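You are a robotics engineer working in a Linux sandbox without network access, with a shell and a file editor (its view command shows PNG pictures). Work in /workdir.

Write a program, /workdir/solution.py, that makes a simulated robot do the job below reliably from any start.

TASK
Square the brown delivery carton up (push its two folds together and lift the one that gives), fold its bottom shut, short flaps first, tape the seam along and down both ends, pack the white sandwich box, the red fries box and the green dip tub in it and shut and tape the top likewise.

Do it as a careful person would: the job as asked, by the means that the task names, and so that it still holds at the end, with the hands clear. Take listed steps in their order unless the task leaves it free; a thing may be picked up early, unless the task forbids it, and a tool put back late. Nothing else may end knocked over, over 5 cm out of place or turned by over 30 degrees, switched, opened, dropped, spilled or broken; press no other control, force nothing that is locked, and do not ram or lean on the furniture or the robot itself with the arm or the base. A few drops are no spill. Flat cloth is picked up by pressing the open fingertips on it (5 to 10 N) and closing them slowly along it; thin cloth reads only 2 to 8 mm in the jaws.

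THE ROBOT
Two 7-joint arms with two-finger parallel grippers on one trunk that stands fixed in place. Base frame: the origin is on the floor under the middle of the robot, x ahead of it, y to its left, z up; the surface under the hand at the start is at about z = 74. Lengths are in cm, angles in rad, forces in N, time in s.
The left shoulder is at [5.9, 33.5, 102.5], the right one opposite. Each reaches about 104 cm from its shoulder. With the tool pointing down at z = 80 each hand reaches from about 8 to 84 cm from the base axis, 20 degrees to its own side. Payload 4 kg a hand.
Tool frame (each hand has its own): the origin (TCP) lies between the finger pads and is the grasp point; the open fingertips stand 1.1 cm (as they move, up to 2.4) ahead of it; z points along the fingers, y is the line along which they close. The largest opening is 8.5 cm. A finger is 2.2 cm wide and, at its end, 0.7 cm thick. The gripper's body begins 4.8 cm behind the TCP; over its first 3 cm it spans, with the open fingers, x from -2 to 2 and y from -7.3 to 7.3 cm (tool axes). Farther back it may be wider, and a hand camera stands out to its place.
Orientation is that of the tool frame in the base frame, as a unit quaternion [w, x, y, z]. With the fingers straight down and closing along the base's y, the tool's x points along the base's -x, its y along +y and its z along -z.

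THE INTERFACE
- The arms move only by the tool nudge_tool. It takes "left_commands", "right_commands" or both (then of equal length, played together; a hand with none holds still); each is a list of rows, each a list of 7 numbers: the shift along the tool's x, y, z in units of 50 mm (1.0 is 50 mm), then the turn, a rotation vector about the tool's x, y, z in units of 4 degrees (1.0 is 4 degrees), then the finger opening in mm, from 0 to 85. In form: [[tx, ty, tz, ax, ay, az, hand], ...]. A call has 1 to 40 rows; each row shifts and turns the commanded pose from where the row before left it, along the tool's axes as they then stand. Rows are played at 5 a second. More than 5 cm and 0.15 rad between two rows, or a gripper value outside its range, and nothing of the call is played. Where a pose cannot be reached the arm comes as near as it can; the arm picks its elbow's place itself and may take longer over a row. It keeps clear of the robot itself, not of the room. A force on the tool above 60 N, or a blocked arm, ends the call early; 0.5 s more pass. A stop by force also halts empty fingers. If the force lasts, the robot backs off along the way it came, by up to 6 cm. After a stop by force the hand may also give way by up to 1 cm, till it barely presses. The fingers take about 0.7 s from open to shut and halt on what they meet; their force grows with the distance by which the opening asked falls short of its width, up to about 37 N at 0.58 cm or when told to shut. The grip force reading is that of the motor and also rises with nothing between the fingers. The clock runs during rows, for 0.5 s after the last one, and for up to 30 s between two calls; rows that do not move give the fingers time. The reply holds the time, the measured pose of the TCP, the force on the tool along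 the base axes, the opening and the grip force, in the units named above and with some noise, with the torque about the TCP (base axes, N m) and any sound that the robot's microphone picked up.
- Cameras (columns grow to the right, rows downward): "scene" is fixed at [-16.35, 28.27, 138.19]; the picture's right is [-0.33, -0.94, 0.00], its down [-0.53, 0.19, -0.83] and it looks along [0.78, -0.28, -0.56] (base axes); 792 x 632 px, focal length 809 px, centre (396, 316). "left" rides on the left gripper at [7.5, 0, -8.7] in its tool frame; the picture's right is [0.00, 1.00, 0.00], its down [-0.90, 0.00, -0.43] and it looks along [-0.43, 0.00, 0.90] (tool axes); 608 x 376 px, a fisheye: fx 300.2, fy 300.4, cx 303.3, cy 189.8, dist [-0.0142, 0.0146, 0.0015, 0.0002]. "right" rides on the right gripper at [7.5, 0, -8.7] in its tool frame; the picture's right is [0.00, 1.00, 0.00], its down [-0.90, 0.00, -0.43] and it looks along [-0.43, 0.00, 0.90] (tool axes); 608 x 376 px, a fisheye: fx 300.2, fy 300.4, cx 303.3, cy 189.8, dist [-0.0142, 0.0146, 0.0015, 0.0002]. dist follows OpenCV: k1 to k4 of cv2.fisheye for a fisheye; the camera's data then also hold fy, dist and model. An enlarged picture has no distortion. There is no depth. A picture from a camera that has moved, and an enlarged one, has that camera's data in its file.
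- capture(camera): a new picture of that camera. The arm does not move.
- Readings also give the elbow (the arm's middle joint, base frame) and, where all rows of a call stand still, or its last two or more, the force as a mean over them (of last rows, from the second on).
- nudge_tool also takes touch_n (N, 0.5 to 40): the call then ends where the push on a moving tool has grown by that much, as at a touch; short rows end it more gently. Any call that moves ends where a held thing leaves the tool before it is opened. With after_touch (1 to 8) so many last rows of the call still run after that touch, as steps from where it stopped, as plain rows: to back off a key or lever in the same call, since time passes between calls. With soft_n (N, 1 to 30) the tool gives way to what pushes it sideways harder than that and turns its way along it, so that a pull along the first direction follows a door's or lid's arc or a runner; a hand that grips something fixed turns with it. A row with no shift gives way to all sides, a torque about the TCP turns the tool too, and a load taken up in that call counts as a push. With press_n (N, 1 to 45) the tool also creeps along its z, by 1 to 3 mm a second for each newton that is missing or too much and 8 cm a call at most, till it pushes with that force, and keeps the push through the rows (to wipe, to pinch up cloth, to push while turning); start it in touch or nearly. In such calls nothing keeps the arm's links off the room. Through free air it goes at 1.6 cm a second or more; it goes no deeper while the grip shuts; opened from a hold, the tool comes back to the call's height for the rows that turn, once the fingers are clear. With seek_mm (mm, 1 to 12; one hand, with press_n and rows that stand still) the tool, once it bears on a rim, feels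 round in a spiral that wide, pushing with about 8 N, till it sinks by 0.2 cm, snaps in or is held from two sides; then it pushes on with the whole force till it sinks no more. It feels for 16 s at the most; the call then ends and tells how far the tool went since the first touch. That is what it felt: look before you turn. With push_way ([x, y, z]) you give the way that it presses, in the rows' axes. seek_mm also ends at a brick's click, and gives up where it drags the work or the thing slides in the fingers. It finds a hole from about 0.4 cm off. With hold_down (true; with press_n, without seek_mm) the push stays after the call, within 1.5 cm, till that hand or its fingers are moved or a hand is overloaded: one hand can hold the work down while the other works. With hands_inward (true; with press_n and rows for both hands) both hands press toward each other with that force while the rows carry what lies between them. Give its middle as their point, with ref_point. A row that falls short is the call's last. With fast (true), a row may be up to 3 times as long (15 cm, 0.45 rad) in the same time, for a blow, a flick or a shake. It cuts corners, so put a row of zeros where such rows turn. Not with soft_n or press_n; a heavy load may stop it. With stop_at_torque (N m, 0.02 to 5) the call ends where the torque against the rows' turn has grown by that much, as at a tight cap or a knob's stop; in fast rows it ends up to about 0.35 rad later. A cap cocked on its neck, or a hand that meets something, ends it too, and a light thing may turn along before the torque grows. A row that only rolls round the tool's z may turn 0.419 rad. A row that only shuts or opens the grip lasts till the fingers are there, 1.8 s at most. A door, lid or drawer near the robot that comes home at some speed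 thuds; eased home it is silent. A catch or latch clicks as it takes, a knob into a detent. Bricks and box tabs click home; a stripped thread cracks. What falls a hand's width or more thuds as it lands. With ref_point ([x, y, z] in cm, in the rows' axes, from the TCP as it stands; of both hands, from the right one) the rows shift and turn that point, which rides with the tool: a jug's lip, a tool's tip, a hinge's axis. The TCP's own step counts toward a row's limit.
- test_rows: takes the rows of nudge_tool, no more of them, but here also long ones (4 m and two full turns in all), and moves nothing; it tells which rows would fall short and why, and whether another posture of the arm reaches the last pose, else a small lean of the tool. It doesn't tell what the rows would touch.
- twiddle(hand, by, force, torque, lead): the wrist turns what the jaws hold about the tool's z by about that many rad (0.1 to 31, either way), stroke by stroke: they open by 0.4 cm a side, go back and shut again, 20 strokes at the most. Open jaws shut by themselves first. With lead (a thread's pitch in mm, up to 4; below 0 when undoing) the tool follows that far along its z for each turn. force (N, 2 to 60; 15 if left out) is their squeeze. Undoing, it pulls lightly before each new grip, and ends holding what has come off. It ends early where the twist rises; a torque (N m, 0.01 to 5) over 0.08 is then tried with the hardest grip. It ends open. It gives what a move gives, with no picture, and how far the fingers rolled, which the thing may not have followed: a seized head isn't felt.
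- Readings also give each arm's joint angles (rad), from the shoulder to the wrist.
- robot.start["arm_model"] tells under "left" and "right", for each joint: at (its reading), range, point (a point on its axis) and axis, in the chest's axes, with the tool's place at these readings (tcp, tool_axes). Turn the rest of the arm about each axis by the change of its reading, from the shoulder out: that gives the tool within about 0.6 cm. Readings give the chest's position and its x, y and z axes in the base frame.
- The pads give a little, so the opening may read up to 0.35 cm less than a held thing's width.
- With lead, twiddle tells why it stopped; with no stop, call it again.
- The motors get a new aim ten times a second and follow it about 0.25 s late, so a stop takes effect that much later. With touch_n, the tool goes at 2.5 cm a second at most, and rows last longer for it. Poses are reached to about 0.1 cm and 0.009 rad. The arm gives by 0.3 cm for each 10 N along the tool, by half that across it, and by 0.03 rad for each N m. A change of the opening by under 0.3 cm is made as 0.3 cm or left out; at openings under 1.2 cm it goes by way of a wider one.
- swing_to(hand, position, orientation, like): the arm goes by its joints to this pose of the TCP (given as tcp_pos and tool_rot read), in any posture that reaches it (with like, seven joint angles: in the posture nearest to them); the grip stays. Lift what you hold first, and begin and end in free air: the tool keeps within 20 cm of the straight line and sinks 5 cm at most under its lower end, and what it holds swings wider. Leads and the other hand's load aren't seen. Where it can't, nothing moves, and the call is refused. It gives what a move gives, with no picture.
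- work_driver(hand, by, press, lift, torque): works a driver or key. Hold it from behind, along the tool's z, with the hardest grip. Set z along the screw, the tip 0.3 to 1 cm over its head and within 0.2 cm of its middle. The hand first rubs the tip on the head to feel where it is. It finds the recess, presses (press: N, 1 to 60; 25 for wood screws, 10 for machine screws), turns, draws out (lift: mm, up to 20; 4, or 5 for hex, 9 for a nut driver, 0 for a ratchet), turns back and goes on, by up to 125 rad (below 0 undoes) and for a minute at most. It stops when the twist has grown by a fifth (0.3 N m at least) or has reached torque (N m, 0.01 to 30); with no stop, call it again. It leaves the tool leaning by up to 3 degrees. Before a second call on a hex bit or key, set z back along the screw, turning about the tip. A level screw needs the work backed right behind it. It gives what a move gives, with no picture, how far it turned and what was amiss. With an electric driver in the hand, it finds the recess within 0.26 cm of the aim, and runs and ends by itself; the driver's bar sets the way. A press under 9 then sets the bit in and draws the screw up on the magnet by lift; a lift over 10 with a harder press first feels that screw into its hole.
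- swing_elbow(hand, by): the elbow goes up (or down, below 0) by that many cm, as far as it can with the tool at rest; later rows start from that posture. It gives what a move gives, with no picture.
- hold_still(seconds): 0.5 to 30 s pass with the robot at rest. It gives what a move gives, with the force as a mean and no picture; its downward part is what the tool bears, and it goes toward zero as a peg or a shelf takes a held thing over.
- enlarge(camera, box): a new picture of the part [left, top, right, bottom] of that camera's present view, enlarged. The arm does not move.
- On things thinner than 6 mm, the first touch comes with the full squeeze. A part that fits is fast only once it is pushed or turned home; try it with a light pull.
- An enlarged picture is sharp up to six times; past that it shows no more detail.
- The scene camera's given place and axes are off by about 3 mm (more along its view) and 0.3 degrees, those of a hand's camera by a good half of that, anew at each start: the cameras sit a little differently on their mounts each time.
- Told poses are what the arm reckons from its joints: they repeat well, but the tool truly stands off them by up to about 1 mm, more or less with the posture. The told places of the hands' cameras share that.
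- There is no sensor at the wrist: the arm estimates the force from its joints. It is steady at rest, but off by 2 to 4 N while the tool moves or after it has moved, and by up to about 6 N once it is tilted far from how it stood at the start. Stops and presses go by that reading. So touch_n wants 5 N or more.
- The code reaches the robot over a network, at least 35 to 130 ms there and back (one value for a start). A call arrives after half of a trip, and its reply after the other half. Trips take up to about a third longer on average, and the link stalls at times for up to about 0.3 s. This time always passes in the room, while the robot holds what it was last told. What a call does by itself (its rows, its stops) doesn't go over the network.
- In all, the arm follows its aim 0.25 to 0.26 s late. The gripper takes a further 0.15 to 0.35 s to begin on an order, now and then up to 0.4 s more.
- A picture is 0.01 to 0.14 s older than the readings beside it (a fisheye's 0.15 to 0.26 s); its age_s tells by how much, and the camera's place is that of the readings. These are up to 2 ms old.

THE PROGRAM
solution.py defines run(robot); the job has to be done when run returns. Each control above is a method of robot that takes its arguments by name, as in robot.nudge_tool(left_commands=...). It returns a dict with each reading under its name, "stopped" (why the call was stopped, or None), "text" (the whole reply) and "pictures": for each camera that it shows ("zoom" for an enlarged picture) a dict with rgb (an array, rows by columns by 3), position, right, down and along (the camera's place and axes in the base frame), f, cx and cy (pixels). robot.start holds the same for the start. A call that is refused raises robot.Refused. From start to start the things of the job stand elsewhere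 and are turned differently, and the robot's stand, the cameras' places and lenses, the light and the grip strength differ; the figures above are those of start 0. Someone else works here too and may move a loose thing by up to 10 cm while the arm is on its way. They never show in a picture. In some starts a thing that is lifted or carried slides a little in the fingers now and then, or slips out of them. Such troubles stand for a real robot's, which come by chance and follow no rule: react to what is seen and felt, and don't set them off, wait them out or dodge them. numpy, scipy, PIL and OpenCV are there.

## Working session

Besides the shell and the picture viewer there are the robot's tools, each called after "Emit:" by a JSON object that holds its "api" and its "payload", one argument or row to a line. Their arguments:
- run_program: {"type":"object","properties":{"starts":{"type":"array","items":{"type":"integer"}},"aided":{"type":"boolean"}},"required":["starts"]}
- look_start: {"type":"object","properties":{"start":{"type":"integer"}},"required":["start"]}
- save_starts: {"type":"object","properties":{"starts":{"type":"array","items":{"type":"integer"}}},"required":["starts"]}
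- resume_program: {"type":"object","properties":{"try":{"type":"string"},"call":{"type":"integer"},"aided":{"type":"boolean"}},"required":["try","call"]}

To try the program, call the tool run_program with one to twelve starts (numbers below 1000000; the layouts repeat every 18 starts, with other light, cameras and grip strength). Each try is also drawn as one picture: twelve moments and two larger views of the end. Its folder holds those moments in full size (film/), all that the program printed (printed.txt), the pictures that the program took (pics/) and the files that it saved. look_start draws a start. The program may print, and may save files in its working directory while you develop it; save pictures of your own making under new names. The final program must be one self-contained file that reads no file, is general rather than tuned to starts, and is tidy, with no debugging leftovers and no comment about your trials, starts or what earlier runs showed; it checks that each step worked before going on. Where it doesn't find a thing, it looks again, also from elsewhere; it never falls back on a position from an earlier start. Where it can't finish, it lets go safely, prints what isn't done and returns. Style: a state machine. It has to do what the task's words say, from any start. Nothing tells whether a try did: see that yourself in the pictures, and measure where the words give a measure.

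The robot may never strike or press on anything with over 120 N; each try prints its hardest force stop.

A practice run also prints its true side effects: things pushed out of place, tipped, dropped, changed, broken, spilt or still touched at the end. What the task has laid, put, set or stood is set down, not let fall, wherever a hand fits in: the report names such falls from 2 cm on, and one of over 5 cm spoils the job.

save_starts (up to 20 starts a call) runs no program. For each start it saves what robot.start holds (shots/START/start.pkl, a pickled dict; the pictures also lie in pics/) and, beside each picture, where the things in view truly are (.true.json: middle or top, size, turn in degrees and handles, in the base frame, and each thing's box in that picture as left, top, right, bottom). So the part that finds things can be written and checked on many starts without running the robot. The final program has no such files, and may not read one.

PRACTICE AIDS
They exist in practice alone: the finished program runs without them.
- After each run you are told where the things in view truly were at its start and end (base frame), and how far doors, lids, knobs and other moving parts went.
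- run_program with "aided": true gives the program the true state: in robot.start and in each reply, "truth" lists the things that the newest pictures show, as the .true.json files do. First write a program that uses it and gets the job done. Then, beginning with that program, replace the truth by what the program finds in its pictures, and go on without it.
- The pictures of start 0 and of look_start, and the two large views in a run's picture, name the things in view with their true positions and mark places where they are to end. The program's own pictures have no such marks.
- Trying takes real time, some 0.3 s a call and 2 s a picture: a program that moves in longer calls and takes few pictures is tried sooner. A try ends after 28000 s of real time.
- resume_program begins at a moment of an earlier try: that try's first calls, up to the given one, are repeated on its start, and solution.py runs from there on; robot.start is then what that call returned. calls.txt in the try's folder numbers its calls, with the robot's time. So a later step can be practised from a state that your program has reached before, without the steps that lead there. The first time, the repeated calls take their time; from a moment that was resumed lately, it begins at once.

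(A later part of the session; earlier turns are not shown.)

```bash
cd /workdir && cat src/10_geometry.py src/20_arms.py
```

```text
"""Square a flat carton, tape its bottom, turn it over, pack it and tape its top.

Lengths are in cm, angles in degrees, finger openings in mm. The carton's own axes are x along its
length (to the robot's right), y away from the robot and z up from the table.
"""
import re
from collections import Counter, namedtuple
from functools import lru_cache
from itertools import count, product

import cv2
import numpy as np
from scipy.spatial.transform import Rotation

X, Y, Z = np.eye(3)
HANDS = ('left', 'right')
SIDE = {'left': -1, 'right': 1}
SHOULDER = {'left': np.array([5.9, 33.5, 102.5]), 'right': np.array([5.9, -33.5, 102.5])}
TABLE = 74.0
WRIST = 31.0                    # from the TCP back to the wrist's centre
FOLDED, REACH = 27.0, 70.0      # least and most from the shoulder to the wrist's centre
LADEN = 66.0                    # the most at which the arm lifts the tape gun

HALF_LENGTH, HALF_WIDTH = 12.4, 8.9     # the carton, outside
HALF_WALL, FLAP = 5.05, 8.5
MIDDLE = (8.9, 13.6, 8.9, 5.3)  # height of the walls' middle after 0 to 3 quarter turns
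LYING, BOTTOM_UP, ON_ITS_SIDE, UPRIGHT = range(4)
FLOOR = 0.8                     # of the carton, inside
BOARD = 1.2                     # thickness of the board under the food
FLAT = 2                        # angle between the walls of the flat carton

CARTON, GUN, SANDWICH, FRIES, TUB = 'carton', 'tape gun', 'sandwich box', 'fries box', 'dip tub'
SIZE = {SANDWICH: (13.5, 5.6, 4.3), FRIES: (10.5, 5.4, 4.0), TUB: (5.2, 5.2, 3.8)}
# Berths in the carton, best first: x when lowered and when let go. The fries box shoves the sandwich box aside.
STOWAGE = {SANDWICH: [(-4.2, -4.2)], FRIES: [(4.2, -0.3), (-4.2, -4.2)], TUB: [(6.8, 6.8)]}

# The tape gun as it lies: origin at the roll's middle, x from the handle to the nose, z up.
GUN_HEIGHT, HANDLE = 3.0, 2.2
GUN_GRIP, GUN_END = np.array([-9.3, -2.8, 0.0]), np.array([-16.5, -2.8, 0.0])
ROLLER = np.array([10.5, -6.0, 0.0])
TAIL = 4.6                      # how far the roller goes down the carton's ends


# The carton's quarter turns, the angle between its walls, and how far its upper flaps are folded in.
Shape = namedtuple('Shape', 'turns shear short near far', defaults=[90, 0, 0, 0])


class Trouble(Exception):
    """A step did not work."""


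class Slip(Trouble):
    """A thing has left the fingers."""

    def __init__(self, thing, place):
        super().__init__(f'the {thing} slipped out of the fingers')
        self.thing, self.place = thing, place


class OutOfReach(Trouble):
    """An arm fell short of its way."""


# ---------------------------------------------------------------------------------------- geometry

def vec(x, y, z):
    return np.array([x, y, z], float)


def unit(v):
    return v / np.linalg.norm(v)


def cos_sin(angle):
    return np.cos(np.radians(angle)), np.sin(np.radians(angle))


def heading(v):
    return np.degrees(np.arctan2(v[1], v[0]))


def wrap(angle, period=360):
    return (angle + period / 2) % period - period / 2


def rot(axis, angle):
    return Rotation.from_rotvec(unit(axis) * np.radians(angle)).as_matrix()


def turn_between(first, second):
    """Rotation vector (rad), in the axes of the first orientation, that leads to the second."""
    return Rotation.from_matrix(first.T @ second).as_rotvec()


def aimed(along, camera):
    """Tool axes with the fingers along one direction and the camera toward another."""
    z = unit(along)
    x = unit(camera - (camera @ z) * z)
    return np.column_stack([x, np.cross(z, x), z])


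def excess(value):
    return np.maximum(value, 0)


def outside(points, half_x, half_y):
    """Distance of points, given in a rectangle's axes, from its outline; below 0 inside."""
    dx, dy = np.abs(points[..., 0]) - half_x, np.abs(points[..., 1]) - half_y
    return np.hypot(excess(dx), excess(dy)) + np.minimum(np.maximum(dx, dy), 0)


class Pose(namedtuple('Pose', 'p R grip', defaults=[None])):
    """A place and axes, with the finger opening if they are a tool's."""

    @staticmethod
    def on_table(x, y, yaw, height=0.0):
        return Pose(vec(x, y, TABLE + height), rot(Z, yaw))

    @property
    def yaw(self):
        return heading(self.R[:, 0])

    @property
    def wrist(self):
        return self.p - WRIST * self.R[:, 2]

    def __matmul__(self, other):
        return Pose(self.point(other.p), self.R @ other.R, other.grip)

    def inverse(self):
        return Pose(-self.R.T @ self.p, self.R.T)

    def point(self, local):
        return self.p + np.asarray(local) @ self.R.T

    def local(self, point):
        return (point - self.p) @ self.R

    def moved(self, shift):
        return self._replace(p=self.p + shift)

    def opened(self, grip):
        return self._replace(grip=grip)

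    def toward(self, other, share):
        turn = Rotation.from_rotvec(share * turn_between(self.R, other.R)).as_matrix()
        return Pose(self.p + share * (other.p - self.p), self.R @ turn, other.grip)

    def gap(self, other):
        """Distance and angle to another pose."""
        return np.linalg.norm(other.p - self.p), np.degrees(np.linalg.norm(turn_between(self.R, other.R)))


def stretch(hand, pose):
    return np.linalg.norm(pose.wrist - SHOULDER[hand])


def within_reach(hand, pose, reach=REACH - 3):
    """The pose, drawn level toward the shoulder or away from it as far as the arm needs."""
    arm = pose.wrist - SHOULDER[hand]
    level = np.hypot(arm[0], arm[1])
    least, most = np.sqrt(np.maximum(np.array([FOLDED, reach]) ** 2 - arm[2] ** 2, [100, 900]))
    return pose.moved((np.clip(level, least, most) / level - 1) * vec(arm[0], arm[1], 0))
# -------------------------------------------------------------------------------------------- arms

def chain(*links):
    """Rows of centre and radius of the balls that cover rods, each given by its ends and its radius."""
    return np.array([[*centre, radius] for a, b, radius in links
                     for centre in np.linspace(a, b, 2 + int(1.3 * np.linalg.norm(b - a) / radius))])


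def placed(balls, pose):
    return np.column_stack([pose.point(balls[:, :3]), balls[:, 3]])


@lru_cache(None)
def hand_balls(width):
    """The hand up to the wrist, in the tool's axes."""
    links = [(-WRIST * Z, -12 * Z, 5.0), (vec(-3, 0, -10), vec(8, 0, -10), 3.0), (vec(5.5, -3, -16), vec(5.5, 3, -16), 3.2)]
    for side in (-1, 1):
        pad, knuckle = vec(0, side * (width / 2 + 0.6), -2), vec(0, side * (4.2 + 0.175 * width), -6)
        links += [(pad + 3.4 * Z, pad, 1.5), (pad - Z, knuckle, 2.2), (knuckle, -9 * Z, 2.6), (pad - Z, -8 * Z, 2.0)]
    return chain(*links)


def forearm_balls(hand, tool):
    """The forearm that goes with a pose of the tool; it rises toward the elbow as far as the arm is bent."""
    arm = SHOULDER[hand] - tool.wrist
    return chain((tool.wrist, tool.wrist + 0.4 * arm + 0.35 * np.sqrt(excess(73 ** 2 - arm @ arm)) * Z, 5.0))


@lru_cache(None)
def thing_balls(name):
    """A thing that is carried, in its own axes."""
    if name == GUN:
        return chain((vec(-18, -2.8, 0), vec(-6, -2.8, 0), 2.5), (0 * X, 0.1 * X, 7.0), (vec(6, -3, 0), ROLLER, 4.0))
    length, width, height = SIZE[name]
    end = vec(max(length / 2 - 2, 0.1), 0, 0)
    return chain((height / 2 * Z - end, height / 2 * Z + end, 4.0))


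class Linkage:
    """The joints of one arm, after the model that the robot gives. It takes many postures at once."""

    ELBOW_IN = {'left': -0.7, 'right': 0.4}     # the left elbow leaves room for the arm with the tape gun

    def __init__(self, start, hand):
        model = {key: np.array(value, float) for key, value in start['arm_model'][hand].items()}
        chest = Pose(np.array(start['chest position'], float), np.array(start['chest axes'], float).T)
        self.hand, self.rest, self.ends = hand, model['at'], model['range'][:, 1] - 0.02
        self.points, self.axes = chest.point(model['point']), model['axis'] @ chest.R.T
        self.tool = chest @ Pose(model['tcp'], Rotation.from_matrix(model['tool_axes'].T).as_matrix())

    def forward(self, joints):
        """The tool's places and axes, and a point on and the way of each joint's axis."""
        place, frame, points, axes = np.zeros((len(joints), 3)), np.tile(np.eye(3), (len(joints), 1, 1)), [], []
        for point, axis, angles in zip(self.points, self.axes, (joints - self.rest).T):
            points.append(place + frame @ point)
            axes.append(frame @ axis)
            frame = frame @ Rotation.from_rotvec(np.outer(angles, axis)).as_matrix()
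            place = points[-1] - frame @ point
        return place + frame @ self.tool.p, frame @ self.tool.R, np.stack(points, 1), np.stack(axes, 1)

    def poses(self, joints):
        return [Pose(*pair) for pair in zip(*self.forward(joints)[:2])]

    def approach(self, joints, goal, rounds):
        """The nearest postures that reach the goal, and by how much they miss it."""
        for _ in range(rounds):
            place, frame, points, axes = self.forward(joints)
            miss = np.hstack([(goal.p - place) / 30, Rotation.from_matrix(goal.R @ frame.swapaxes(1, 2)).as_rotvec()])
            rates = np.dstack([np.cross(axes, place[:, None] - points) / 30, axes])
            step = (rates @ np.linalg.solve(rates.swapaxes(1, 2) @ rates + 0.002 * np.eye(6), miss[..., None]))[..., 0]
            joints = np.clip(joints + step / np.maximum(2.5 * np.abs(step).max(1, keepdims=True), 1), -self.ends, self.ends)
        return joints, np.linalg.norm(miss, axis=1)

    def strain(self, joints, way):
        """How badly the postures suit a way: joints near their ends, a straight wrist, an elbow turned in."""
        worst = np.zeros(len(joints))
        for goal in way:
            joints, miss = self.approach(joints, goal, 3)
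            tight = excess(np.array([0.6, 0.3, 0.6, 0.1, 0.7, 0.3, 0.6]) - self.ends + np.abs(joints)).sum(1)
            elbow = excess(joints[:, 2] - self.ELBOW_IN[self.hand]) + excess(-1.3 - joints[:, 2]) + 2 * excess(joints[:, 1] - 1.3)
            straight = excess(0.35 - np.abs(joints[:, 5]))
            worst = np.maximum(worst, 60 * excess(miss - 0.005) + 4 * tight + 1.5 * elbow + 5 * straight)
        return worst

    def best_posture(self, now, way):
        """The posture at the start of a way that suits it best, and its strain."""
        bearing = SIDE[self.hand] * np.radians(heading(way[0].wrist - SHOULDER[self.hand]))
        seeds = [[bearing + 0.6 * elbow, 0.7, elbow, 1.6, roll, bend, spin] for elbow, roll, bend, spin in
                 product((-1.2, -0.6, 0, 0.6, 1.2), (-1, 1), (-0.9, 0.9), (-2, 0, 2))]
        joints, miss = self.approach(np.array([now, *seeds]), way[0], 25)
        joints = joints[(miss < miss.min() + 0.004)]
        strain = self.strain(joints, way) + 10 * excess(-joints[:, 3])
        best = np.argmin(strain + 0.06 * np.abs(joints - now).max(1))
        return joints[best], strain[best]

    def legs(self, start, end):
        """Postures that cut a swing into pieces in which the tool goes fairly straight."""
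        places = self.forward(np.linspace(start, end, 9))[0]
        bow = np.linalg.norm(places - np.linspace(places[0], places[-1], 9), axis=1).max()
        if bow < 14 and places[:, 2].min() > places[[0, -1], 2].min() - 3:
            return [end]
        return self.legs(start, (start + end) / 2) + self.legs((start + end) / 2, end)


def in_steps(starts, ways, step, turn):
    """The hands' ways as rows of poses, the same number for each hand."""
    rows, last = [], starts
    for index in range(max(map(len, ways.values()))):
        goals = {hand: way[min(index, len(way) - 1)] for hand, way in ways.items()}
        goals = {hand: goal.opened(last[hand].grip) if goal.grip is None else goal for hand, goal in goals.items()}
        need = max(max(np.array(last[hand].gap(goal)) / (step, turn)) for hand, goal in goals.items())
        parts = max(1, int(np.ceil(need - 1e-6)))
        rows += [{hand: last[hand].toward(goal, k / parts) for hand, goal in goals.items()} for k in range(1, parts + 1)]
        last = goals
    return rows


def listed(way):
    return [way] if isinstance(way, Pose) else list(way)


class Arms:
    """Moves the hands through absolute poses and keeps the newest readings."""

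    def __init__(self, robot, clearance):
        self.robot, self.clearance = robot, clearance
        self.reading = robot.start
        self.linkage = {hand: Linkage(robot.start, hand) for hand in HANDS}
        self.aim = {hand: self.pose(hand).opened(min(85.0, 10 * self.width(hand))) for hand in HANDS}
        self.carrying = dict.fromkeys(HANDS)
        self.held = dict.fromkeys(HANDS)    # the tool, in the axes of the thing that it carries
        self.heard = ''

    def pose(self, hand):
        w, x, y, z = self.reading[hand + '_tool_rot']
        return Pose(np.array(self.reading[hand + '_tcp_pos'], float), Rotation.from_quat([x, y, z, w]).as_matrix())

    def joints(self, hand):
        return np.array(self.reading[hand + '_joint angles'], float)

    def force(self, hand):
        return np.array(self.reading[hand + '_ft_force'], float)

    def width(self, hand):
        return self.reading[hand + '_width']

    def lag(self, hand):
        """How far a load keeps the tool from its aim."""
        return self.pose(hand).p - self.aim[hand].p

    def spread(self, box):
        """How far the carton keeps the hands apart."""
        return (self.lag('right') - self.lag('left')) @ box.R[:, 0]

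    def squeeze(self, box):
        """The mean force with which the hands push the carton's ends together."""
        return (self.force('right') - self.force('left')) @ box.R[:, 0] / 2

    def balls(self, hand):
        """Rows of centre and radius of balls that cover an arm."""
        tool, elbow = self.pose(hand), np.array(self.reading[hand + '_elbow'])
        return np.vstack([chain((SHOULDER[hand], elbow, 6.5), (elbow, tool.wrist, 6.0)), placed(hand_balls(self.width(hand)), tool)])

    def load(self, hand):
        """The same for what a hand carries, in the tool's axes."""
        return placed(thing_balls(self.carrying[hand]), self.held[hand].inverse()) if self.carrying[hand] else np.zeros((0, 4))

    def settle(self, *hands):
        """Take the measured poses for the aims."""
        for hand in hands:
            self.aim[hand] = self.pose(hand).opened(self.aim[hand].grip)

    def wait(self, seconds):
        self.reading = self.robot.hold_still(seconds=seconds)

    def move(self, step=3.0, turn=8.0, hold=0, touch=None, **ways):
        """Lead hands through a pose or a list of poses each. Tells whether a touch of the given force ended it."""
        rows = in_steps(self.aim, {hand: listed(way) for hand, way in ways.items()}, step, turn)
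        rows += rows[-1:] * hold
        self.heard = ''
        while rows:
            if any(self.aim[hand].gap(goal)[0] > 4.9 or self.aim[hand].gap(goal)[1] > 8.5 for hand, goal in rows[0].items()):
                rows[:1] = in_steps(self.aim, {hand: [goal] for hand, goal in rows[0].items()}, step, turn)
            played, stop = self._play(rows[:40], **({'touch_n': touch} if touch else {}))
            if stop and 'as was asked' in stop:
                return True
            if stop and 'left the tool' not in stop:
                raise Trouble(f'an arm was stopped: {stop}')
            self._check_loads(stop)
            for hand, goal in rows[played - 1].items():
                distance, angle = self.aim[hand].gap(goal)
                if not stop and (distance > 1.5 or angle > 6):
                    raise OutOfReach(f'the {hand} arm does not get there')
            rows = rows[played:]
        return False

    def shift(self, step=3.0, **shifts):
        self.move(step=step, **{hand: self.aim[hand].moved(shift) for hand, shift in shifts.items()})

    def set_fingers(self, hand, opening):
        self.move(hold=3, **{hand: self.aim[hand].opened(opening)})

    def grasp(self, hand, width, squeeze):
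        """Shut the fingers on a thing of about that width, by some mm more than it lets them. Tells if it is there."""
        for _ in range(5):
            self.set_fingers(hand, max(0, 10 * width - squeeze))
            width = self.width(hand)
            if self.gripping(hand):
                return True
        return False

    def gripping(self, hand):
        return self.width(hand) > max(1.0, self.aim[hand].grip / 10 + 0.2)

    def travel(self, **ways):
        """Go through free air to the first pose of each way, into a posture that suits the rest of it."""
        arcs, swings = {}, {}
        for hand, way in ways.items():
            way, linkage, now = listed(way), self.linkage[hand], self.joints(hand)
            arc = self._arc(hand, way[0])
            strain = linkage.strain(now[None], self._dense(hand, self.aim[hand], arc + way[1:]))[0]
            posture, least = linkage.best_posture(now, self._dense(hand, way[0], way)) if strain > 0.5 else (None, 0)
            if strain < least + (3 if self.carrying[hand] else 0.7):
                arcs[hand] = arc
            else:
                swings[hand] = posture
        try:
            if arcs:
                self.move(step=4.0, hold=2, **arcs)
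        except OutOfReach:
            for hand in arcs:
                way = listed(ways[hand])
                swings[hand] = self.linkage[hand].best_posture(self.joints(hand), self._dense(hand, way[0], way))[0]
        for hand, posture in swings.items():
            self._swing(hand, posture, listed(ways[hand])[0])
        self.settle(*ways)

    @staticmethod
    def _dense(hand, start, way):
        return [row[hand] for row in in_steps({hand: start}, {hand: way}, 5.0, 12.0)]

    def _risk(self, hand, poses):
        """How near a hand and its load come to the things and to the other arm at these poses."""
        own, other = np.vstack([hand_balls(self.width(hand)), self.load(hand)]), HANDS[hand == 'left']
        balls = np.vstack([placed(own, pose) for pose in poses])
        others = np.vstack([self.balls(other), placed(self.load(other), self.pose(other))])
        apart = (np.linalg.norm(balls[:, None, :3] - others[:, :3], axis=2) - others[:, 3]).min(1)
        room = np.minimum(self.clearance(balls[:, :3]), apart) - balls[:, 3]
        return np.mean(excess(2.5 - room.reshape(len(poses), -1).min(1)) ** 2)

    def _arc(self, hand, goal):
        """The way to the goal, bowed up or toward the shoulder as far as the things in between need."""
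        start, shares = self.aim[hand], np.linspace(0, 1, 13)[1:]
        inward = unit((SHOULDER[hand] - (start.p + goal.p) / 2) * vec(1, 1, 0))
        bows = [(up, back) for up, back in product((0, 4, 9, 16), (0, 6, 14)) if up + back < 2 * max(start.gap(goal))] or [(0, 0)]

        def arc(up, back):
            way = [start.toward(goal, share).moved(min(1, 4 * share, 4 - 4 * share) * (up * Z + back * inward)) for share in shares]
            return [within_reach(hand, pose, REACH - 1) for pose in way[:-1]] + [goal]

        return arc(*min(bows, key=lambda bow: self._risk(hand, arc(*bow)) + 0.01 * sum(bow)))

    def _swing(self, hand, posture, goal):
        """Go by the joints, with the arm raised or turned aside as far as the things in between need."""
        linkage, now = self.linkage[hand], self.joints(hand)

        def corners(aside, up):
            detour = np.array([aside, -up, 0, 0, 0, 0, 0])
            return [now, now + detour + 0.1 * (posture - now), posture + detour - 0.1 * (posture - now), posture]

        def risk(detour):
            path = np.vstack([np.linspace(a, b, 12) for a, b in zip(corners(*detour), corners(*detour)[1:])])
            return self._risk(hand, linkage.poses(path)) + 0.3 * np.abs(detour).sum() + 9 * excess(np.abs(path) - linkage.ends - 0.02).max()

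        detour = min(product((0, -0.25, 0.25, -0.5), (0, 0.15, 0.3, 0.5)), key=risk)
        stations = corners(*detour) if any(detour) else [now, posture]
        legs = [leg for a, b in zip(stations, stations[1:]) for leg in linkage.legs(a, b)]
        for joints, tool in zip(legs, linkage.poses(np.array(legs))[:-1] + [goal]):
            self._leg(hand, joints, tool)
        self.move(hold=2, **{hand: self.aim[hand].opened(goal.grip)})

    def _leg(self, hand, joints, tool):
        """One swing, in halves if the robot finds no way."""
        x, y, z, w = Rotation.from_matrix(tool.R).as_quat()
        try:
            self.reading = self.robot.swing_to(hand=hand, position=tool.p.tolist(), orientation=[w, x, y, z], like=joints.tolist())
        except self.robot.Refused:
            middle = (self.joints(hand) + joints) / 2
            if np.abs(middle - joints).max() < 0.1:
                raise
            self._leg(hand, middle, self.linkage[hand].poses(middle[None])[0])
            self._leg(hand, joints, tool)
            return
        self.settle(hand)
        self._check_loads(self.reading['stopped'])
        if self.pose(hand).gap(tool)[0] > 1.5:
            raise OutOfReach(f'the {hand} arm does not get there')

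    def _check_loads(self, stop):
        for hand, thing in self.carrying.items():
            if thing and (not self.gripping(hand) or stop and 'left the tool' in stop and hand in stop):
                self.carrying[hand] = None
                raise Slip(thing, self.pose(hand) @ self.held[hand].inverse())

    def _play(self, rows, **order):
        """One call. Tells how many rows were played, and why it was stopped."""
        for hand in rows[0]:
            commands = order[hand + '_commands'] = []
            for last, pose in zip([self.aim[hand]] + [row[hand] for row in rows], (row[hand] for row in rows)):
                turn = turn_between(last.R, pose.R) / np.radians(4)
                commands.append([*map(float, (*last.local(pose.p) / 5, *turn, pose.grip))])
        self.reading = self.robot.nudge_tool(**order)
        text, stop = self.reading['text'], self.reading['stopped']
        self.heard += ' '.join(line for line in text.splitlines() if line.startswith('heard'))
        short = dict(re.findall(r'(left|right) hand out of reach.*?row (\d+)', text))
        played = min(map(int, [*short.values(), *re.findall(r'row (\d+)', stop or '')[:1], len(rows)]))
        self.aim.update(rows[played - 1])
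        self.settle(*short)
        if stop:
            self.settle(*(HANDS if 'measured one' in stop else rows[0]))
        return played, stop
```

```bash
cd /workdir && cat src/30_eyes.py
```

```text
# ------------------------------------------------------------------------------ models of the things
# A model maps a colour to the convex solids that show it; a solid is an array of points on its edges.

def prism(outline, depth, cuts=3):
    """The solid that a polygon sweeps along a vector."""
    ring = np.concatenate([np.linspace(a, b, cuts, endpoint=False) for a, b in zip(outline, np.roll(outline, -1, 0))])
    return np.concatenate([ring, ring + depth])


def block(length, width, low, high, middle=(0, 0)):
    corners = [vec(middle[0] + i * length / 2, middle[1] + j * width / 2, low) for i, j in ((1, 1), (-1, 1), (-1, -1), (1, -1))]
    return prism(np.array(corners), (high - low) * Z)


def drum(*rims):
    """A round solid from pairs of radius and height."""
    return np.array([vec(r * c, r * s, z) for r, z in rims for c, s in map(cos_sin, range(0, 360, 15))])


@lru_cache(None)
def carton_model(shape):
    c, s = cos_sin(shape.shear)
    top = vec(17 * c, 0, 0.4 + 17 * s)
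    folds = [vec(-12.2, 0, -8.7), vec(12.2, 0, -8.7), vec(12.2, 0, -8.7) + top, vec(-12.2, 0, -8.7) + top]
    near, far = (shape.near, shape.far) if shape.turns == BOTTOM_UP else (shape.far, shape.near)
    upper = (near, shape.short, far, shape.short)
    ends = {-1: upper if shape.turns <= BOTTOM_UP else (90,) * 4, 1: upper if shape.turns == UPRIGHT else (0,) * 4}
    panels = []
    for index, (a, b) in enumerate(zip(folds, folds[1:] + folds[:1])):
        along = unit(b - a)
        inward = np.cross(along, Y)
        rim = HALF_WALL * Y
        panels.append(prism(np.array([a - rim, b - rim, b + rim, a + rim]) - 0.2 * inward, 0.4 * inward, 6))
        for end, angles in ends.items():
            c, s = cos_sin(angles[index])
            reach, normal = FLAP * (c * end * Y + s * inward), c * inward - s * end * Y
            p, q = a + end * rim + 0.5 * along, b + end * rim - 0.5 * along
            panels.append(prism(np.array([p, q, q + reach, p + reach]) - 0.2 * normal, 0.4 * normal, 6))
    stance = Pose(MIDDLE[shape.turns] * Z, rot(X, -90 * shape.turns))
    return {'brown': [stance.point(panel) for panel in panels]}


MODELS = {GUN: {'red': [block(13, 2.2, -1.4, 1.4, (-12.5, -2.8))], 'hub': [drum((3.6, 2.5))],
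                'warm': [drum((5.4, -2.4), (5.4, 2.4))]},
          SANDWICH: {'print': [np.vstack([block(12.8, 5.0, 4.3, 4.3), block(9, 5.4, 2.4, 2.6)])]},
          FRIES: {'red': [block(10.5, 5.4, 0, 4.0)]},
          TUB: {'green': [drum((2.1, 0), (2.6, 3.4), (2.6, 3.8))]}}
# The tape gun with its loose tape, and how it may come to rest: on its back, or on edge in one of three ways.
FALLEN = {'red': MODELS[GUN]['red'],
          'warm': MODELS[GUN]['warm'] + [prism(np.array([vec(4.7, 2.6, -2.4), vec(9.5, -6.6, -2.4), vec(10.5, -7.2, -2.4)]), 4.8 * Z)]}
STANCES = [Pose(GUN_HEIGHT * Z, np.eye(3)),
           *(Pose(height * Z, rot(X, -90) @ rot(Z, pitch)) for height, pitch in ((5.4, -21.5), (5.4, 50), (6, 186.4)))]
# The tape gun on its face, from the handle's end: its white back plate hides most of the roll.
FACE_DOWN = {'red': [block(9, 2.2, -1.9, 0.9, (2, 0))], 'warm': [block(5.6, 2.4, 2.4, 2.4, (16.5, -6.3))],
             'bare': [block(11, 4.5, 2.9, 2.9, (14, -1))]}


# ------------------------------------------------------------------------------------------ seeing

def square(size):
    return np.ones((size, size), np.uint8)


def filled(mask, gap=3):
    """The convex hulls of a mask's patches, taken across small gaps."""
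    mask = cv2.morphologyEx(mask.astype(np.uint8), cv2.MORPH_CLOSE, square(gap))
    for outline in cv2.findContours(mask, cv2.RETR_EXTERNAL, cv2.CHAIN_APPROX_SIMPLE)[0]:
        cv2.fillConvexPoly(mask, cv2.convexHull(outline), 1)
    return mask > 0


def colour_maps(rgb, scale):
    """For each of the things' colours a map, 1 where it shows and -1 where not; scale is in pixels a cm."""
    image = cv2.GaussianBlur(rgb.astype(np.float32), (0, 0), 0.8)
    high, low = image.max(2), image.min(2)
    grey = (high - low < 0.24 * high) & (high > 70) & (high < 245)
    cast = np.median(image[grey] / image[grey].mean(1, keepdims=True), 0) if grey.sum() > 2000 else np.ones(3)
    burnt = np.clip((image - 240) / 12, 0, 1).max(2, keepdims=True)
    r, g, b = np.moveaxis(np.log((image + 6) / (cast + burnt * (1 - cast))), 2, 0)
    redness, yellowness = r - g, g - b
    brown = (yellowness > np.where(g > np.log(252), 0.07, 0.17)) & (redness > -0.04) & (redness < 1.1 * yellowness + 0.05)
    red = (redness > 0.3) & (redness > 2 * yellowness)
    green = (redness < -0.15) & (yellowness > 0.12)
    pinkness = (redness - 0.8 * excess(yellowness)).astype(np.float32)
    paper = cv2.dilate(low, square(7)) > 0.5 * np.percentile(low, 85)
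    paper &= cv2.dilate(cv2.morphologyEx(filled(red).astype(np.uint8), cv2.MORPH_OPEN, square(int(2 * scale))), square(9)) == 0
    ink = cv2.morphologyEx(excess(pinkness), cv2.MORPH_TOPHAT, square(9)) * paper * high
    strokes = (ink > 5) & (cv2.blur(ink, (int(scale),) * 2) > 1.8)
    masks = {'brown': brown, 'warm': brown | red, 'bare': ~(brown | red), 'red': filled(red), 'hub': filled(red),
             'green': filled(green), 'print': filled(strokes, int(1.3 * scale) | 1)}
    return {colour: mask.astype(np.float32) * 2 - 1 for colour, mask in masks.items()}


class View:
    """A picture without lens distortion, and for each colour a map: 1 seen, -1 not there, 0 hidden."""

    def __init__(self, picture, arms):
        axes = np.column_stack([picture['right'], picture['down'], picture['along']])
        self.camera = Pose(np.array(picture['position'], float), axes)
        self.rgb, self.f = np.ascontiguousarray(picture['rgb']), picture['f']
        self.centre, self.weight = np.array([picture['cx'], picture['cy']]) - 0.5, 0.4
        masks = colour_maps(self.rgb, np.clip(0.8 * self.f * max(-axes[2, 2], 0.6) / max(self.camera.p[2] - TABLE - 5, 1), 5, 16))
        if picture.get('model') == 'fisheye':
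            lens = np.array([[self.f, 0, self.centre[0]], [0, picture['fy'], self.centre[1]], [0, 0, 1]])
            self.f, self.centre, self.weight = 260, np.array([400.0, 240.0]), 1.0
            plain = np.array([[260, 0, 400], [0, 260, 240], [0, 0, 1.0]])
            maps = cv2.fisheye.initUndistortRectifyMap(lens, np.array(picture['dist'], float), np.eye(3), plain, (800, 480), cv2.CV_32FC1)
            self.rgb = cv2.remap(self.rgb, *maps, cv2.INTER_LINEAR)
            masks = {colour: cv2.remap(mask, *maps, cv2.INTER_LINEAR) for colour, mask in masks.items()}
        self.size = self.rgb.shape[:2]
        self.shade = np.log(cv2.GaussianBlur(self.rgb.max(2).astype(np.float32), (0, 0), 1) + 8)
        self.shade -= np.percentile(self.shade, 75)
        self.robot = self._balls(np.vstack([arms.balls(hand) for hand in HANDS]))
        held = self._balls(np.vstack([placed(arms.load(hand), arms.pose(hand)) for hand in HANDS]))
        self.maps = {colour: np.where(held | self.robot & (mask < 0), 0, mask) for colour, mask in masks.items()}

    def project(self, points):
        """Pixels and depths."""
        local = self.camera.local(points)
        return self.centre + self.f * local[..., :2] / np.maximum(local[..., 2:], 0.1), local[..., 2]

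    def sample(self, image, points):
        pixels = self.project(points)[0].astype(np.float32)
        values = cv2.remap(image, pixels.reshape(-1, *pixels.shape[-2:]), None, cv2.INTER_LINEAR)
        return values.reshape(pixels.shape[:-1] + image.shape[2:])

    def tint(self, points):
        """How much more red than green and than blue there is at the points."""
        colours = self.sample(np.log(cv2.GaussianBlur(self.rgb.astype(np.float32), (0, 0), 2) + 6), points)
        return colours[..., :1] - colours[..., 1:]

    def outline(self, solids, pose):
        mask = np.zeros(self.size, np.uint8)
        for solid in solids:
            pixels, depth = self.project(pose.point(solid))
            if np.count_nonzero(depth > 1.5) > 2:
                cv2.fillConvexPoly(mask, cv2.convexHull((16 * pixels[depth > 1.5]).astype(np.int32)), 1, shift=4)
        return mask

    def score(self, model, pose):
        return self.weight * sum(cv2.sumElems(cv2.copyTo(self.maps[colour], self.outline(solids, pose)))[0]
                                 for colour, solids in model.items())

    def _balls(self, balls):
        mask = np.zeros(self.size, np.uint8)
        shell = np.array([unit(vec(*p)) for p in product((-1, 0, 1), repeat=3) if any(p)])
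        for centre, radius in zip(balls[:, :3], balls[:, 3]):
            if self.camera.local(centre)[2] > 2 * radius or np.linalg.norm(centre - self.camera.p) > 16:
                mask |= self.outline([1.08 * radius * shell], Pose(centre, np.eye(3)))
        return mask > 0


def refine(views, model, pose, step=2.0, finest=0.06):
    """Slide and turn a model on the table till it covers the most of its colours."""
    def score(trial):
        return sum(view.score(model, trial) for view in views)

    radius = max(np.hypot(solid[:, 0], solid[:, 1]).max() for solids in model.values() for solid in solids)
    moves = sorted((m for m in product((-1, 0, 1), repeat=3) if 0 < np.abs(m).sum() < 3), key=lambda m: np.abs(m).sum())
    start, best = pose, score(pose)
    for _ in range(200):
        for x, y, turn in moves:
            trial = pose @ Pose(vec(x, y, 0) * step, rot(Z, 80 * turn * step / radius))
            value = score(trial)
            if value > best and np.linalg.norm(trial.p - start.p) < 12:
                best, pose = value, trial
                break
        else:
            step /= 2
            if step < finest:
                break
    return pose, best


def agreement(views, model, pose):
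    """Share of the model's outline that has its colours, share of the rim round it that has not, pixels seen."""
    totals = np.zeros((len(model), 4))
    for view, (index, (colour, solids)) in product(views, enumerate(model.items())):
        inner, evidence = view.outline(solids, pose), view.maps[colour]
        rim = cv2.dilate(inner, square(15)) > cv2.dilate(inner, square(7))
        totals[index] += [view.weight * np.count_nonzero(sign * evidence[part] > 0.1) for part in (inner > 0, rim) for sign in (1, -1)]
    hits, misses, spilt, clear = totals.T
    return (hits / (hits + misses + 1)).min(), clear[0] / (spilt[0] + clear[0] + 1), hits[0]


def search(views, model, middle, radius, yaws, spacing, keep=6):
    """The best few places on a grid round the middle, judged by points inside the model."""
    span = np.arange(-radius, radius + 0.01, spacing)
    grid = middle + np.stack(np.meshgrid(span, span, [0.0]), -1)[:, :, 0]
    rng = np.random.default_rng(0)
    points = {colour: np.concatenate([rng.dirichlet(np.full(len(solid), 2 / len(solid)), 36 // len(solids) + 1) @ solid for solid in solids])
              for colour, solids in model.items()}
    colour, inner = next(iter(points.items()))
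    near = np.max([view.sample(view.maps[colour], grid + inner[:, 2].mean() * Z) for view in views], 0)
    places = grid[cv2.dilate(near, square(5)) > 0][:30000]
    if not len(places):
        return []
    scores = np.array([sum(view.sample(view.maps[colour], places[:, None] + inner @ rot(Z, yaw).T).sum(1)
                           for view in views for colour, inner in points.items()) for yaw in yaws])
    found = []
    while len(found) < keep and np.isfinite(scores.max()):
        turn, index = np.unravel_index(scores.argmax(), scores.shape)
        found.append(Pose(places[index], rot(Z, yaws[turn])))
        scores[:, np.linalg.norm(places - places[index], axis=1) < 5] = -np.inf
    return found


def best_fit(views, model, starts):
    """The fit from any of the starting places that the pictures bear out best."""
    def merit(pose):
        inner, rim, pixels = agreement(views, model, pose)
        return (inner + rim) * min(1, pixels / 150) + 0.03 * np.log(pixels + 1)

    pose = max((refine(views, model, start, 1.0, 0.3)[0] for start in starts), key=merit)
    return refine(views, model, pose, 0.4)[0]


def pale_oblongs(views, grid, length, width):
    """For each point of a grid: how plain the edges and the print of a pale, even oblong round it are. Sizes are in steps."""
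    shades = np.array([view.sample(view.shade, grid) for view in views])
    bare, brown, ink = (np.array([view.sample(view.maps[colour], grid) for view in views]) for colour in ('bare', 'brown', 'print'))
    behind_card = np.array([cv2.dilate(cv2.erode(patches, square(9)), square(7)) for patches in brown]) >= 0
    shown = ((np.abs(bare) > 0.99) & ~behind_card).astype(np.float32)

    def mean(values, size, witnesses=1):
        return cv2.blur((values * shown).sum(0), size) / np.maximum(cv2.blur(shown.sum(0), size), witnesses)

    edges, slopes = [], np.gradient(shades, axis=(1, 2))
    for axis, strip, half in ((0, (length - 8, 1), width // 2), (1, (1, width - 6), length // 2)):
        steps = np.abs([cv2.blur(slope, tuple(np.minimum(strip, 16))) for slope in slopes[axis]])
        sharp = steps - np.minimum(np.roll(steps, 3, axis + 1), np.roll(steps, -3, axis + 1))
        edges += [np.roll(mean(np.clip(sharp / 0.02, 0, 0.85) + np.clip(sharp / 0.4, 0, 0.25), strip), side * half, axis) for side in (-1, 1)]
    flaws = (bare < 0) | (shades < -0.4) | (np.hypot(*slopes) > np.where(ink > 0, 0.09, 0.03))
    return (np.min(edges, 0) + np.mean(edges, 0)) / 2 - mean(flaws, (length - 6, width - 6)) + 0.4 * mean(ink > 0, (length - 20, 3), 2)


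class Eyes:
    """Finds the things in the three cameras' pictures."""

    def __init__(self, robot, arms):
        self.robot, self.arms = robot, arms
        self.views, self.taken = {}, None

    def look(self):
        """The views of the moment. A camera behind the tape gun shows nothing else."""
        if self.taken is not self.arms.reading:
            self.views, self.taken = {}, self.arms.reading
        cameras = [name for name in ('scene', *HANDS) if self.arms.carrying.get(name) != GUN]
        for name in cameras:
            if name not in self.views:
                self.views[name] = View(self.robot.capture(camera=name)['pictures'][name], self.arms)
        return [self.views[name] for name in cameras]

    def find(self, model, middle, radius, yaws, spacing, guess=None, least=0.68, fewest=150):
        """Where a model fits in all pictures or at least in one, or None; a guess that fits well saves the search."""
        views = self.look()
        if guess:
            pose = best_fit(views, model, [guess])
            inner, rim, pixels = agreement(views, model, pose)
            if inner > 0.85 and rim > 0.8 and pixels > 1000:
                return pose
        starts = search(views, model, middle, radius, yaws, spacing) + [guess] * bool(guess)
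        if starts:
            pose = best_fit(views, model, starts)
            for witnesses in (views, *([view] for view in views)):
                inner, rim, pixels = agreement(witnesses, model, pose)
                if inner > least and rim > 0.65 and pixels > fewest:
                    return pose
        return None

    def survey(self):
        """All the things that are in view."""
        middle, found = vec(65, -10, TABLE), {}
        found[CARTON] = self.find(carton_model(Shape(LYING, FLAT)), middle, 45, np.arange(-150, 10, 10), 2.5)
        found[GUN] = self.find(MODELS[GUN], middle + GUN_HEIGHT * Z, 70, np.arange(-80, 120, 10), 1.2)
        found[FRIES] = self.find(MODELS[FRIES], middle + BOARD * Z, 70, np.arange(0, 180, 20), 1.2)
        if found[FRIES]:
            found[TUB] = self.find(MODELS[TUB], found[FRIES].p, 20, [0], 1.2)
            found[SANDWICH] = self.find(MODELS[SANDWICH], found[FRIES].p, 16, np.arange(0, 180, 20), 1.2)
        return {name: pose for name, pose in found.items() if pose}

    def table_edge(self, flat):
        """The table's near edge, as a pose whose y leads onto the table."""
        views = self.look()
        depths = np.arange(-32, -9, 0.25)
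        strip = np.stack(np.meshgrid(np.arange(-40.0, 40), depths, [0.0]), -1)[:, :, 0]
        options = []
        for turn in range(-24, 25):
            frame, steps = flat @ Pose(0 * X, rot(Z, turn)), 0
            for view in views:
                seen = np.abs(view.sample(view.maps['brown'], frame.point(strip))) > 0.99
                values = view.sample(view.shade, frame.point(strip))
                steps = steps + (np.clip(values[6:] - values[:-6], -0.4, 0.6) * seen[6:] * seen[:-6]).sum(1)
            steps = np.convolve(steps, np.ones(5), 'same')
            options.append((steps.max(), frame @ Pose(depths[steps.argmax() + 3] * Y, np.eye(3))))
        return max(options, key=lambda option: option[0])[1]

    def carton(self, guess, shape):
        return self.find(carton_model(shape), guess.p, 14, guess.yaw + np.arange(-30, 31, 10), 2.0, guess)

    def likeliest(self, box, shapes):
        views = self.look()
        fits = {shape: refine(views, carton_model(shape), box, 2.0, 0.1) for shape in shapes}
        shape = max(shapes, key=lambda shape: fits[shape][1])
        return shape, fits[shape][0]

    def taped(self, box, deck):
        """Whether a strip that is more orange than the card runs along the seam and down both ends."""
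        stations = [(-HALF_LENGTH, -3), (-HALF_LENGTH, -1.5), *((x, 0) for x in range(-10, 11, 4)), (HALF_LENGTH, -1.5), (HALF_LENGTH, -3)]
        points = np.array([[vec(x, y, deck + z) for y in (-1.2, 1.2, -4.5, 4.5)] for x, z in stations])
        seen = np.zeros(len(stations), bool)
        for view, side in zip(self.look()[1:], (-1, 1)):
            tints = view.tint(box.point(points))
            contrast = tints[:, :2].mean(1) - tints[:, 2:].mean(1)
            seen |= (side * points[:, 0, 0] > -HALF_LENGTH) & (contrast > (0.04, 0.1)).any(1)
        return seen.all()

    def tails(self, box, turns):
        """How plainly the ends of the bottom's tape show where they are after so many quarter turns."""
        stance, plainness = box @ Pose(MIDDLE[turns] * Z, rot(X, -90 * turns)), 0
        for view, side in zip(self.look()[1:], (-1, 1)):
            points = stance.point([[vec(side * HALF_LENGTH, y, z) for y in (-4.5, -3.5, -2.5) for z in across]
                                   for across in ((-1.5, -0.5, 0.5, 1.5), (-5.5, -4, 4, 5.5))])
            tints, seen = view.tint(points).sum(2), view.sample(view.maps['brown'], points) > 0.5
            if seen.sum(1).min() > 2:
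                plainness += np.median(tints[0, seen[0]]) - np.median(tints[1, seen[1]])
        return plainness

    def gun(self, guess):
        return self.find(MODELS[GUN], guess.p, 30, np.arange(0, 360, 10), 1.0, guess._replace(R=rot(Z, guess.yaw)))

    def fallen_gun(self, guess):
        """The gun in the stance that fits best, or else on its face."""
        best, seen = 0, None
        for stance in STANCES:
            model = {colour: [stance.point(solid) for solid in solids] for colour, solids in FALLEN.items()}
            place = self.find(model, vec(*guess.p[:2], TABLE), 30, np.arange(0, 360, 10), 1.0, least=0.55)
            score = sum(view.score(model, place) for view in self.look()) / (20 + place.gap(guess)[0]) if place else 0
            if score > best:
                best, seen = score, place @ stance
        return seen or self.overturned_gun(guess)

    def overturned_gun(self, guess):
        seen = self.find(FACE_DOWN, guess.p, 30, np.arange(0, 360, 10), 1.0)
        return seen and seen @ Pose(0 * X, rot(X, 180)) @ Pose(-GUN_END, np.eye(3))

    def food(self, name, guess):
        if name == TUB:
            seen = self.find(MODELS[TUB], guess.p, 40, [0], 1.0, guess)
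            return seen and seen._replace(R=guess.R)
        seen = self.find(MODELS[name], guess.p, 22, guess.yaw + np.arange(-90, 90, 15), 1.0, guess, fewest=600 if name == SANDWICH else 150)
        return self.tumbled_sandwich(guess) if name == SANDWICH and not seen else seen

    def tumbled_sandwich(self, guess):
        """The sandwich box with any long side up, by the four edges of that side."""
        views, (length, *sides), span = self.look(), SIZE[SANDWICH], np.arange(-120, 120) / 4
        grid = np.stack(np.meshgrid(span, span, [0.0]), -1)[:, :, 0]
        best, seen, distance = 0.53, None, np.linalg.norm(grid, axis=2)
        for (width, height), turn in product((sides, sides[::-1]), range(-90, 90, 3)):
            frame = Pose(guess.p, rot(Z, guess.yaw + turn))
            scores = pale_oblongs(views, frame.point(grid + height * Z), round(4 * length), round(4 * width)) * (distance < 23) - distance / 180
            if scores.max() > best:
                best, seen = scores.max(), frame._replace(p=frame.point(grid.reshape(-1, 3)[scores.argmax()]))
        return seen
```

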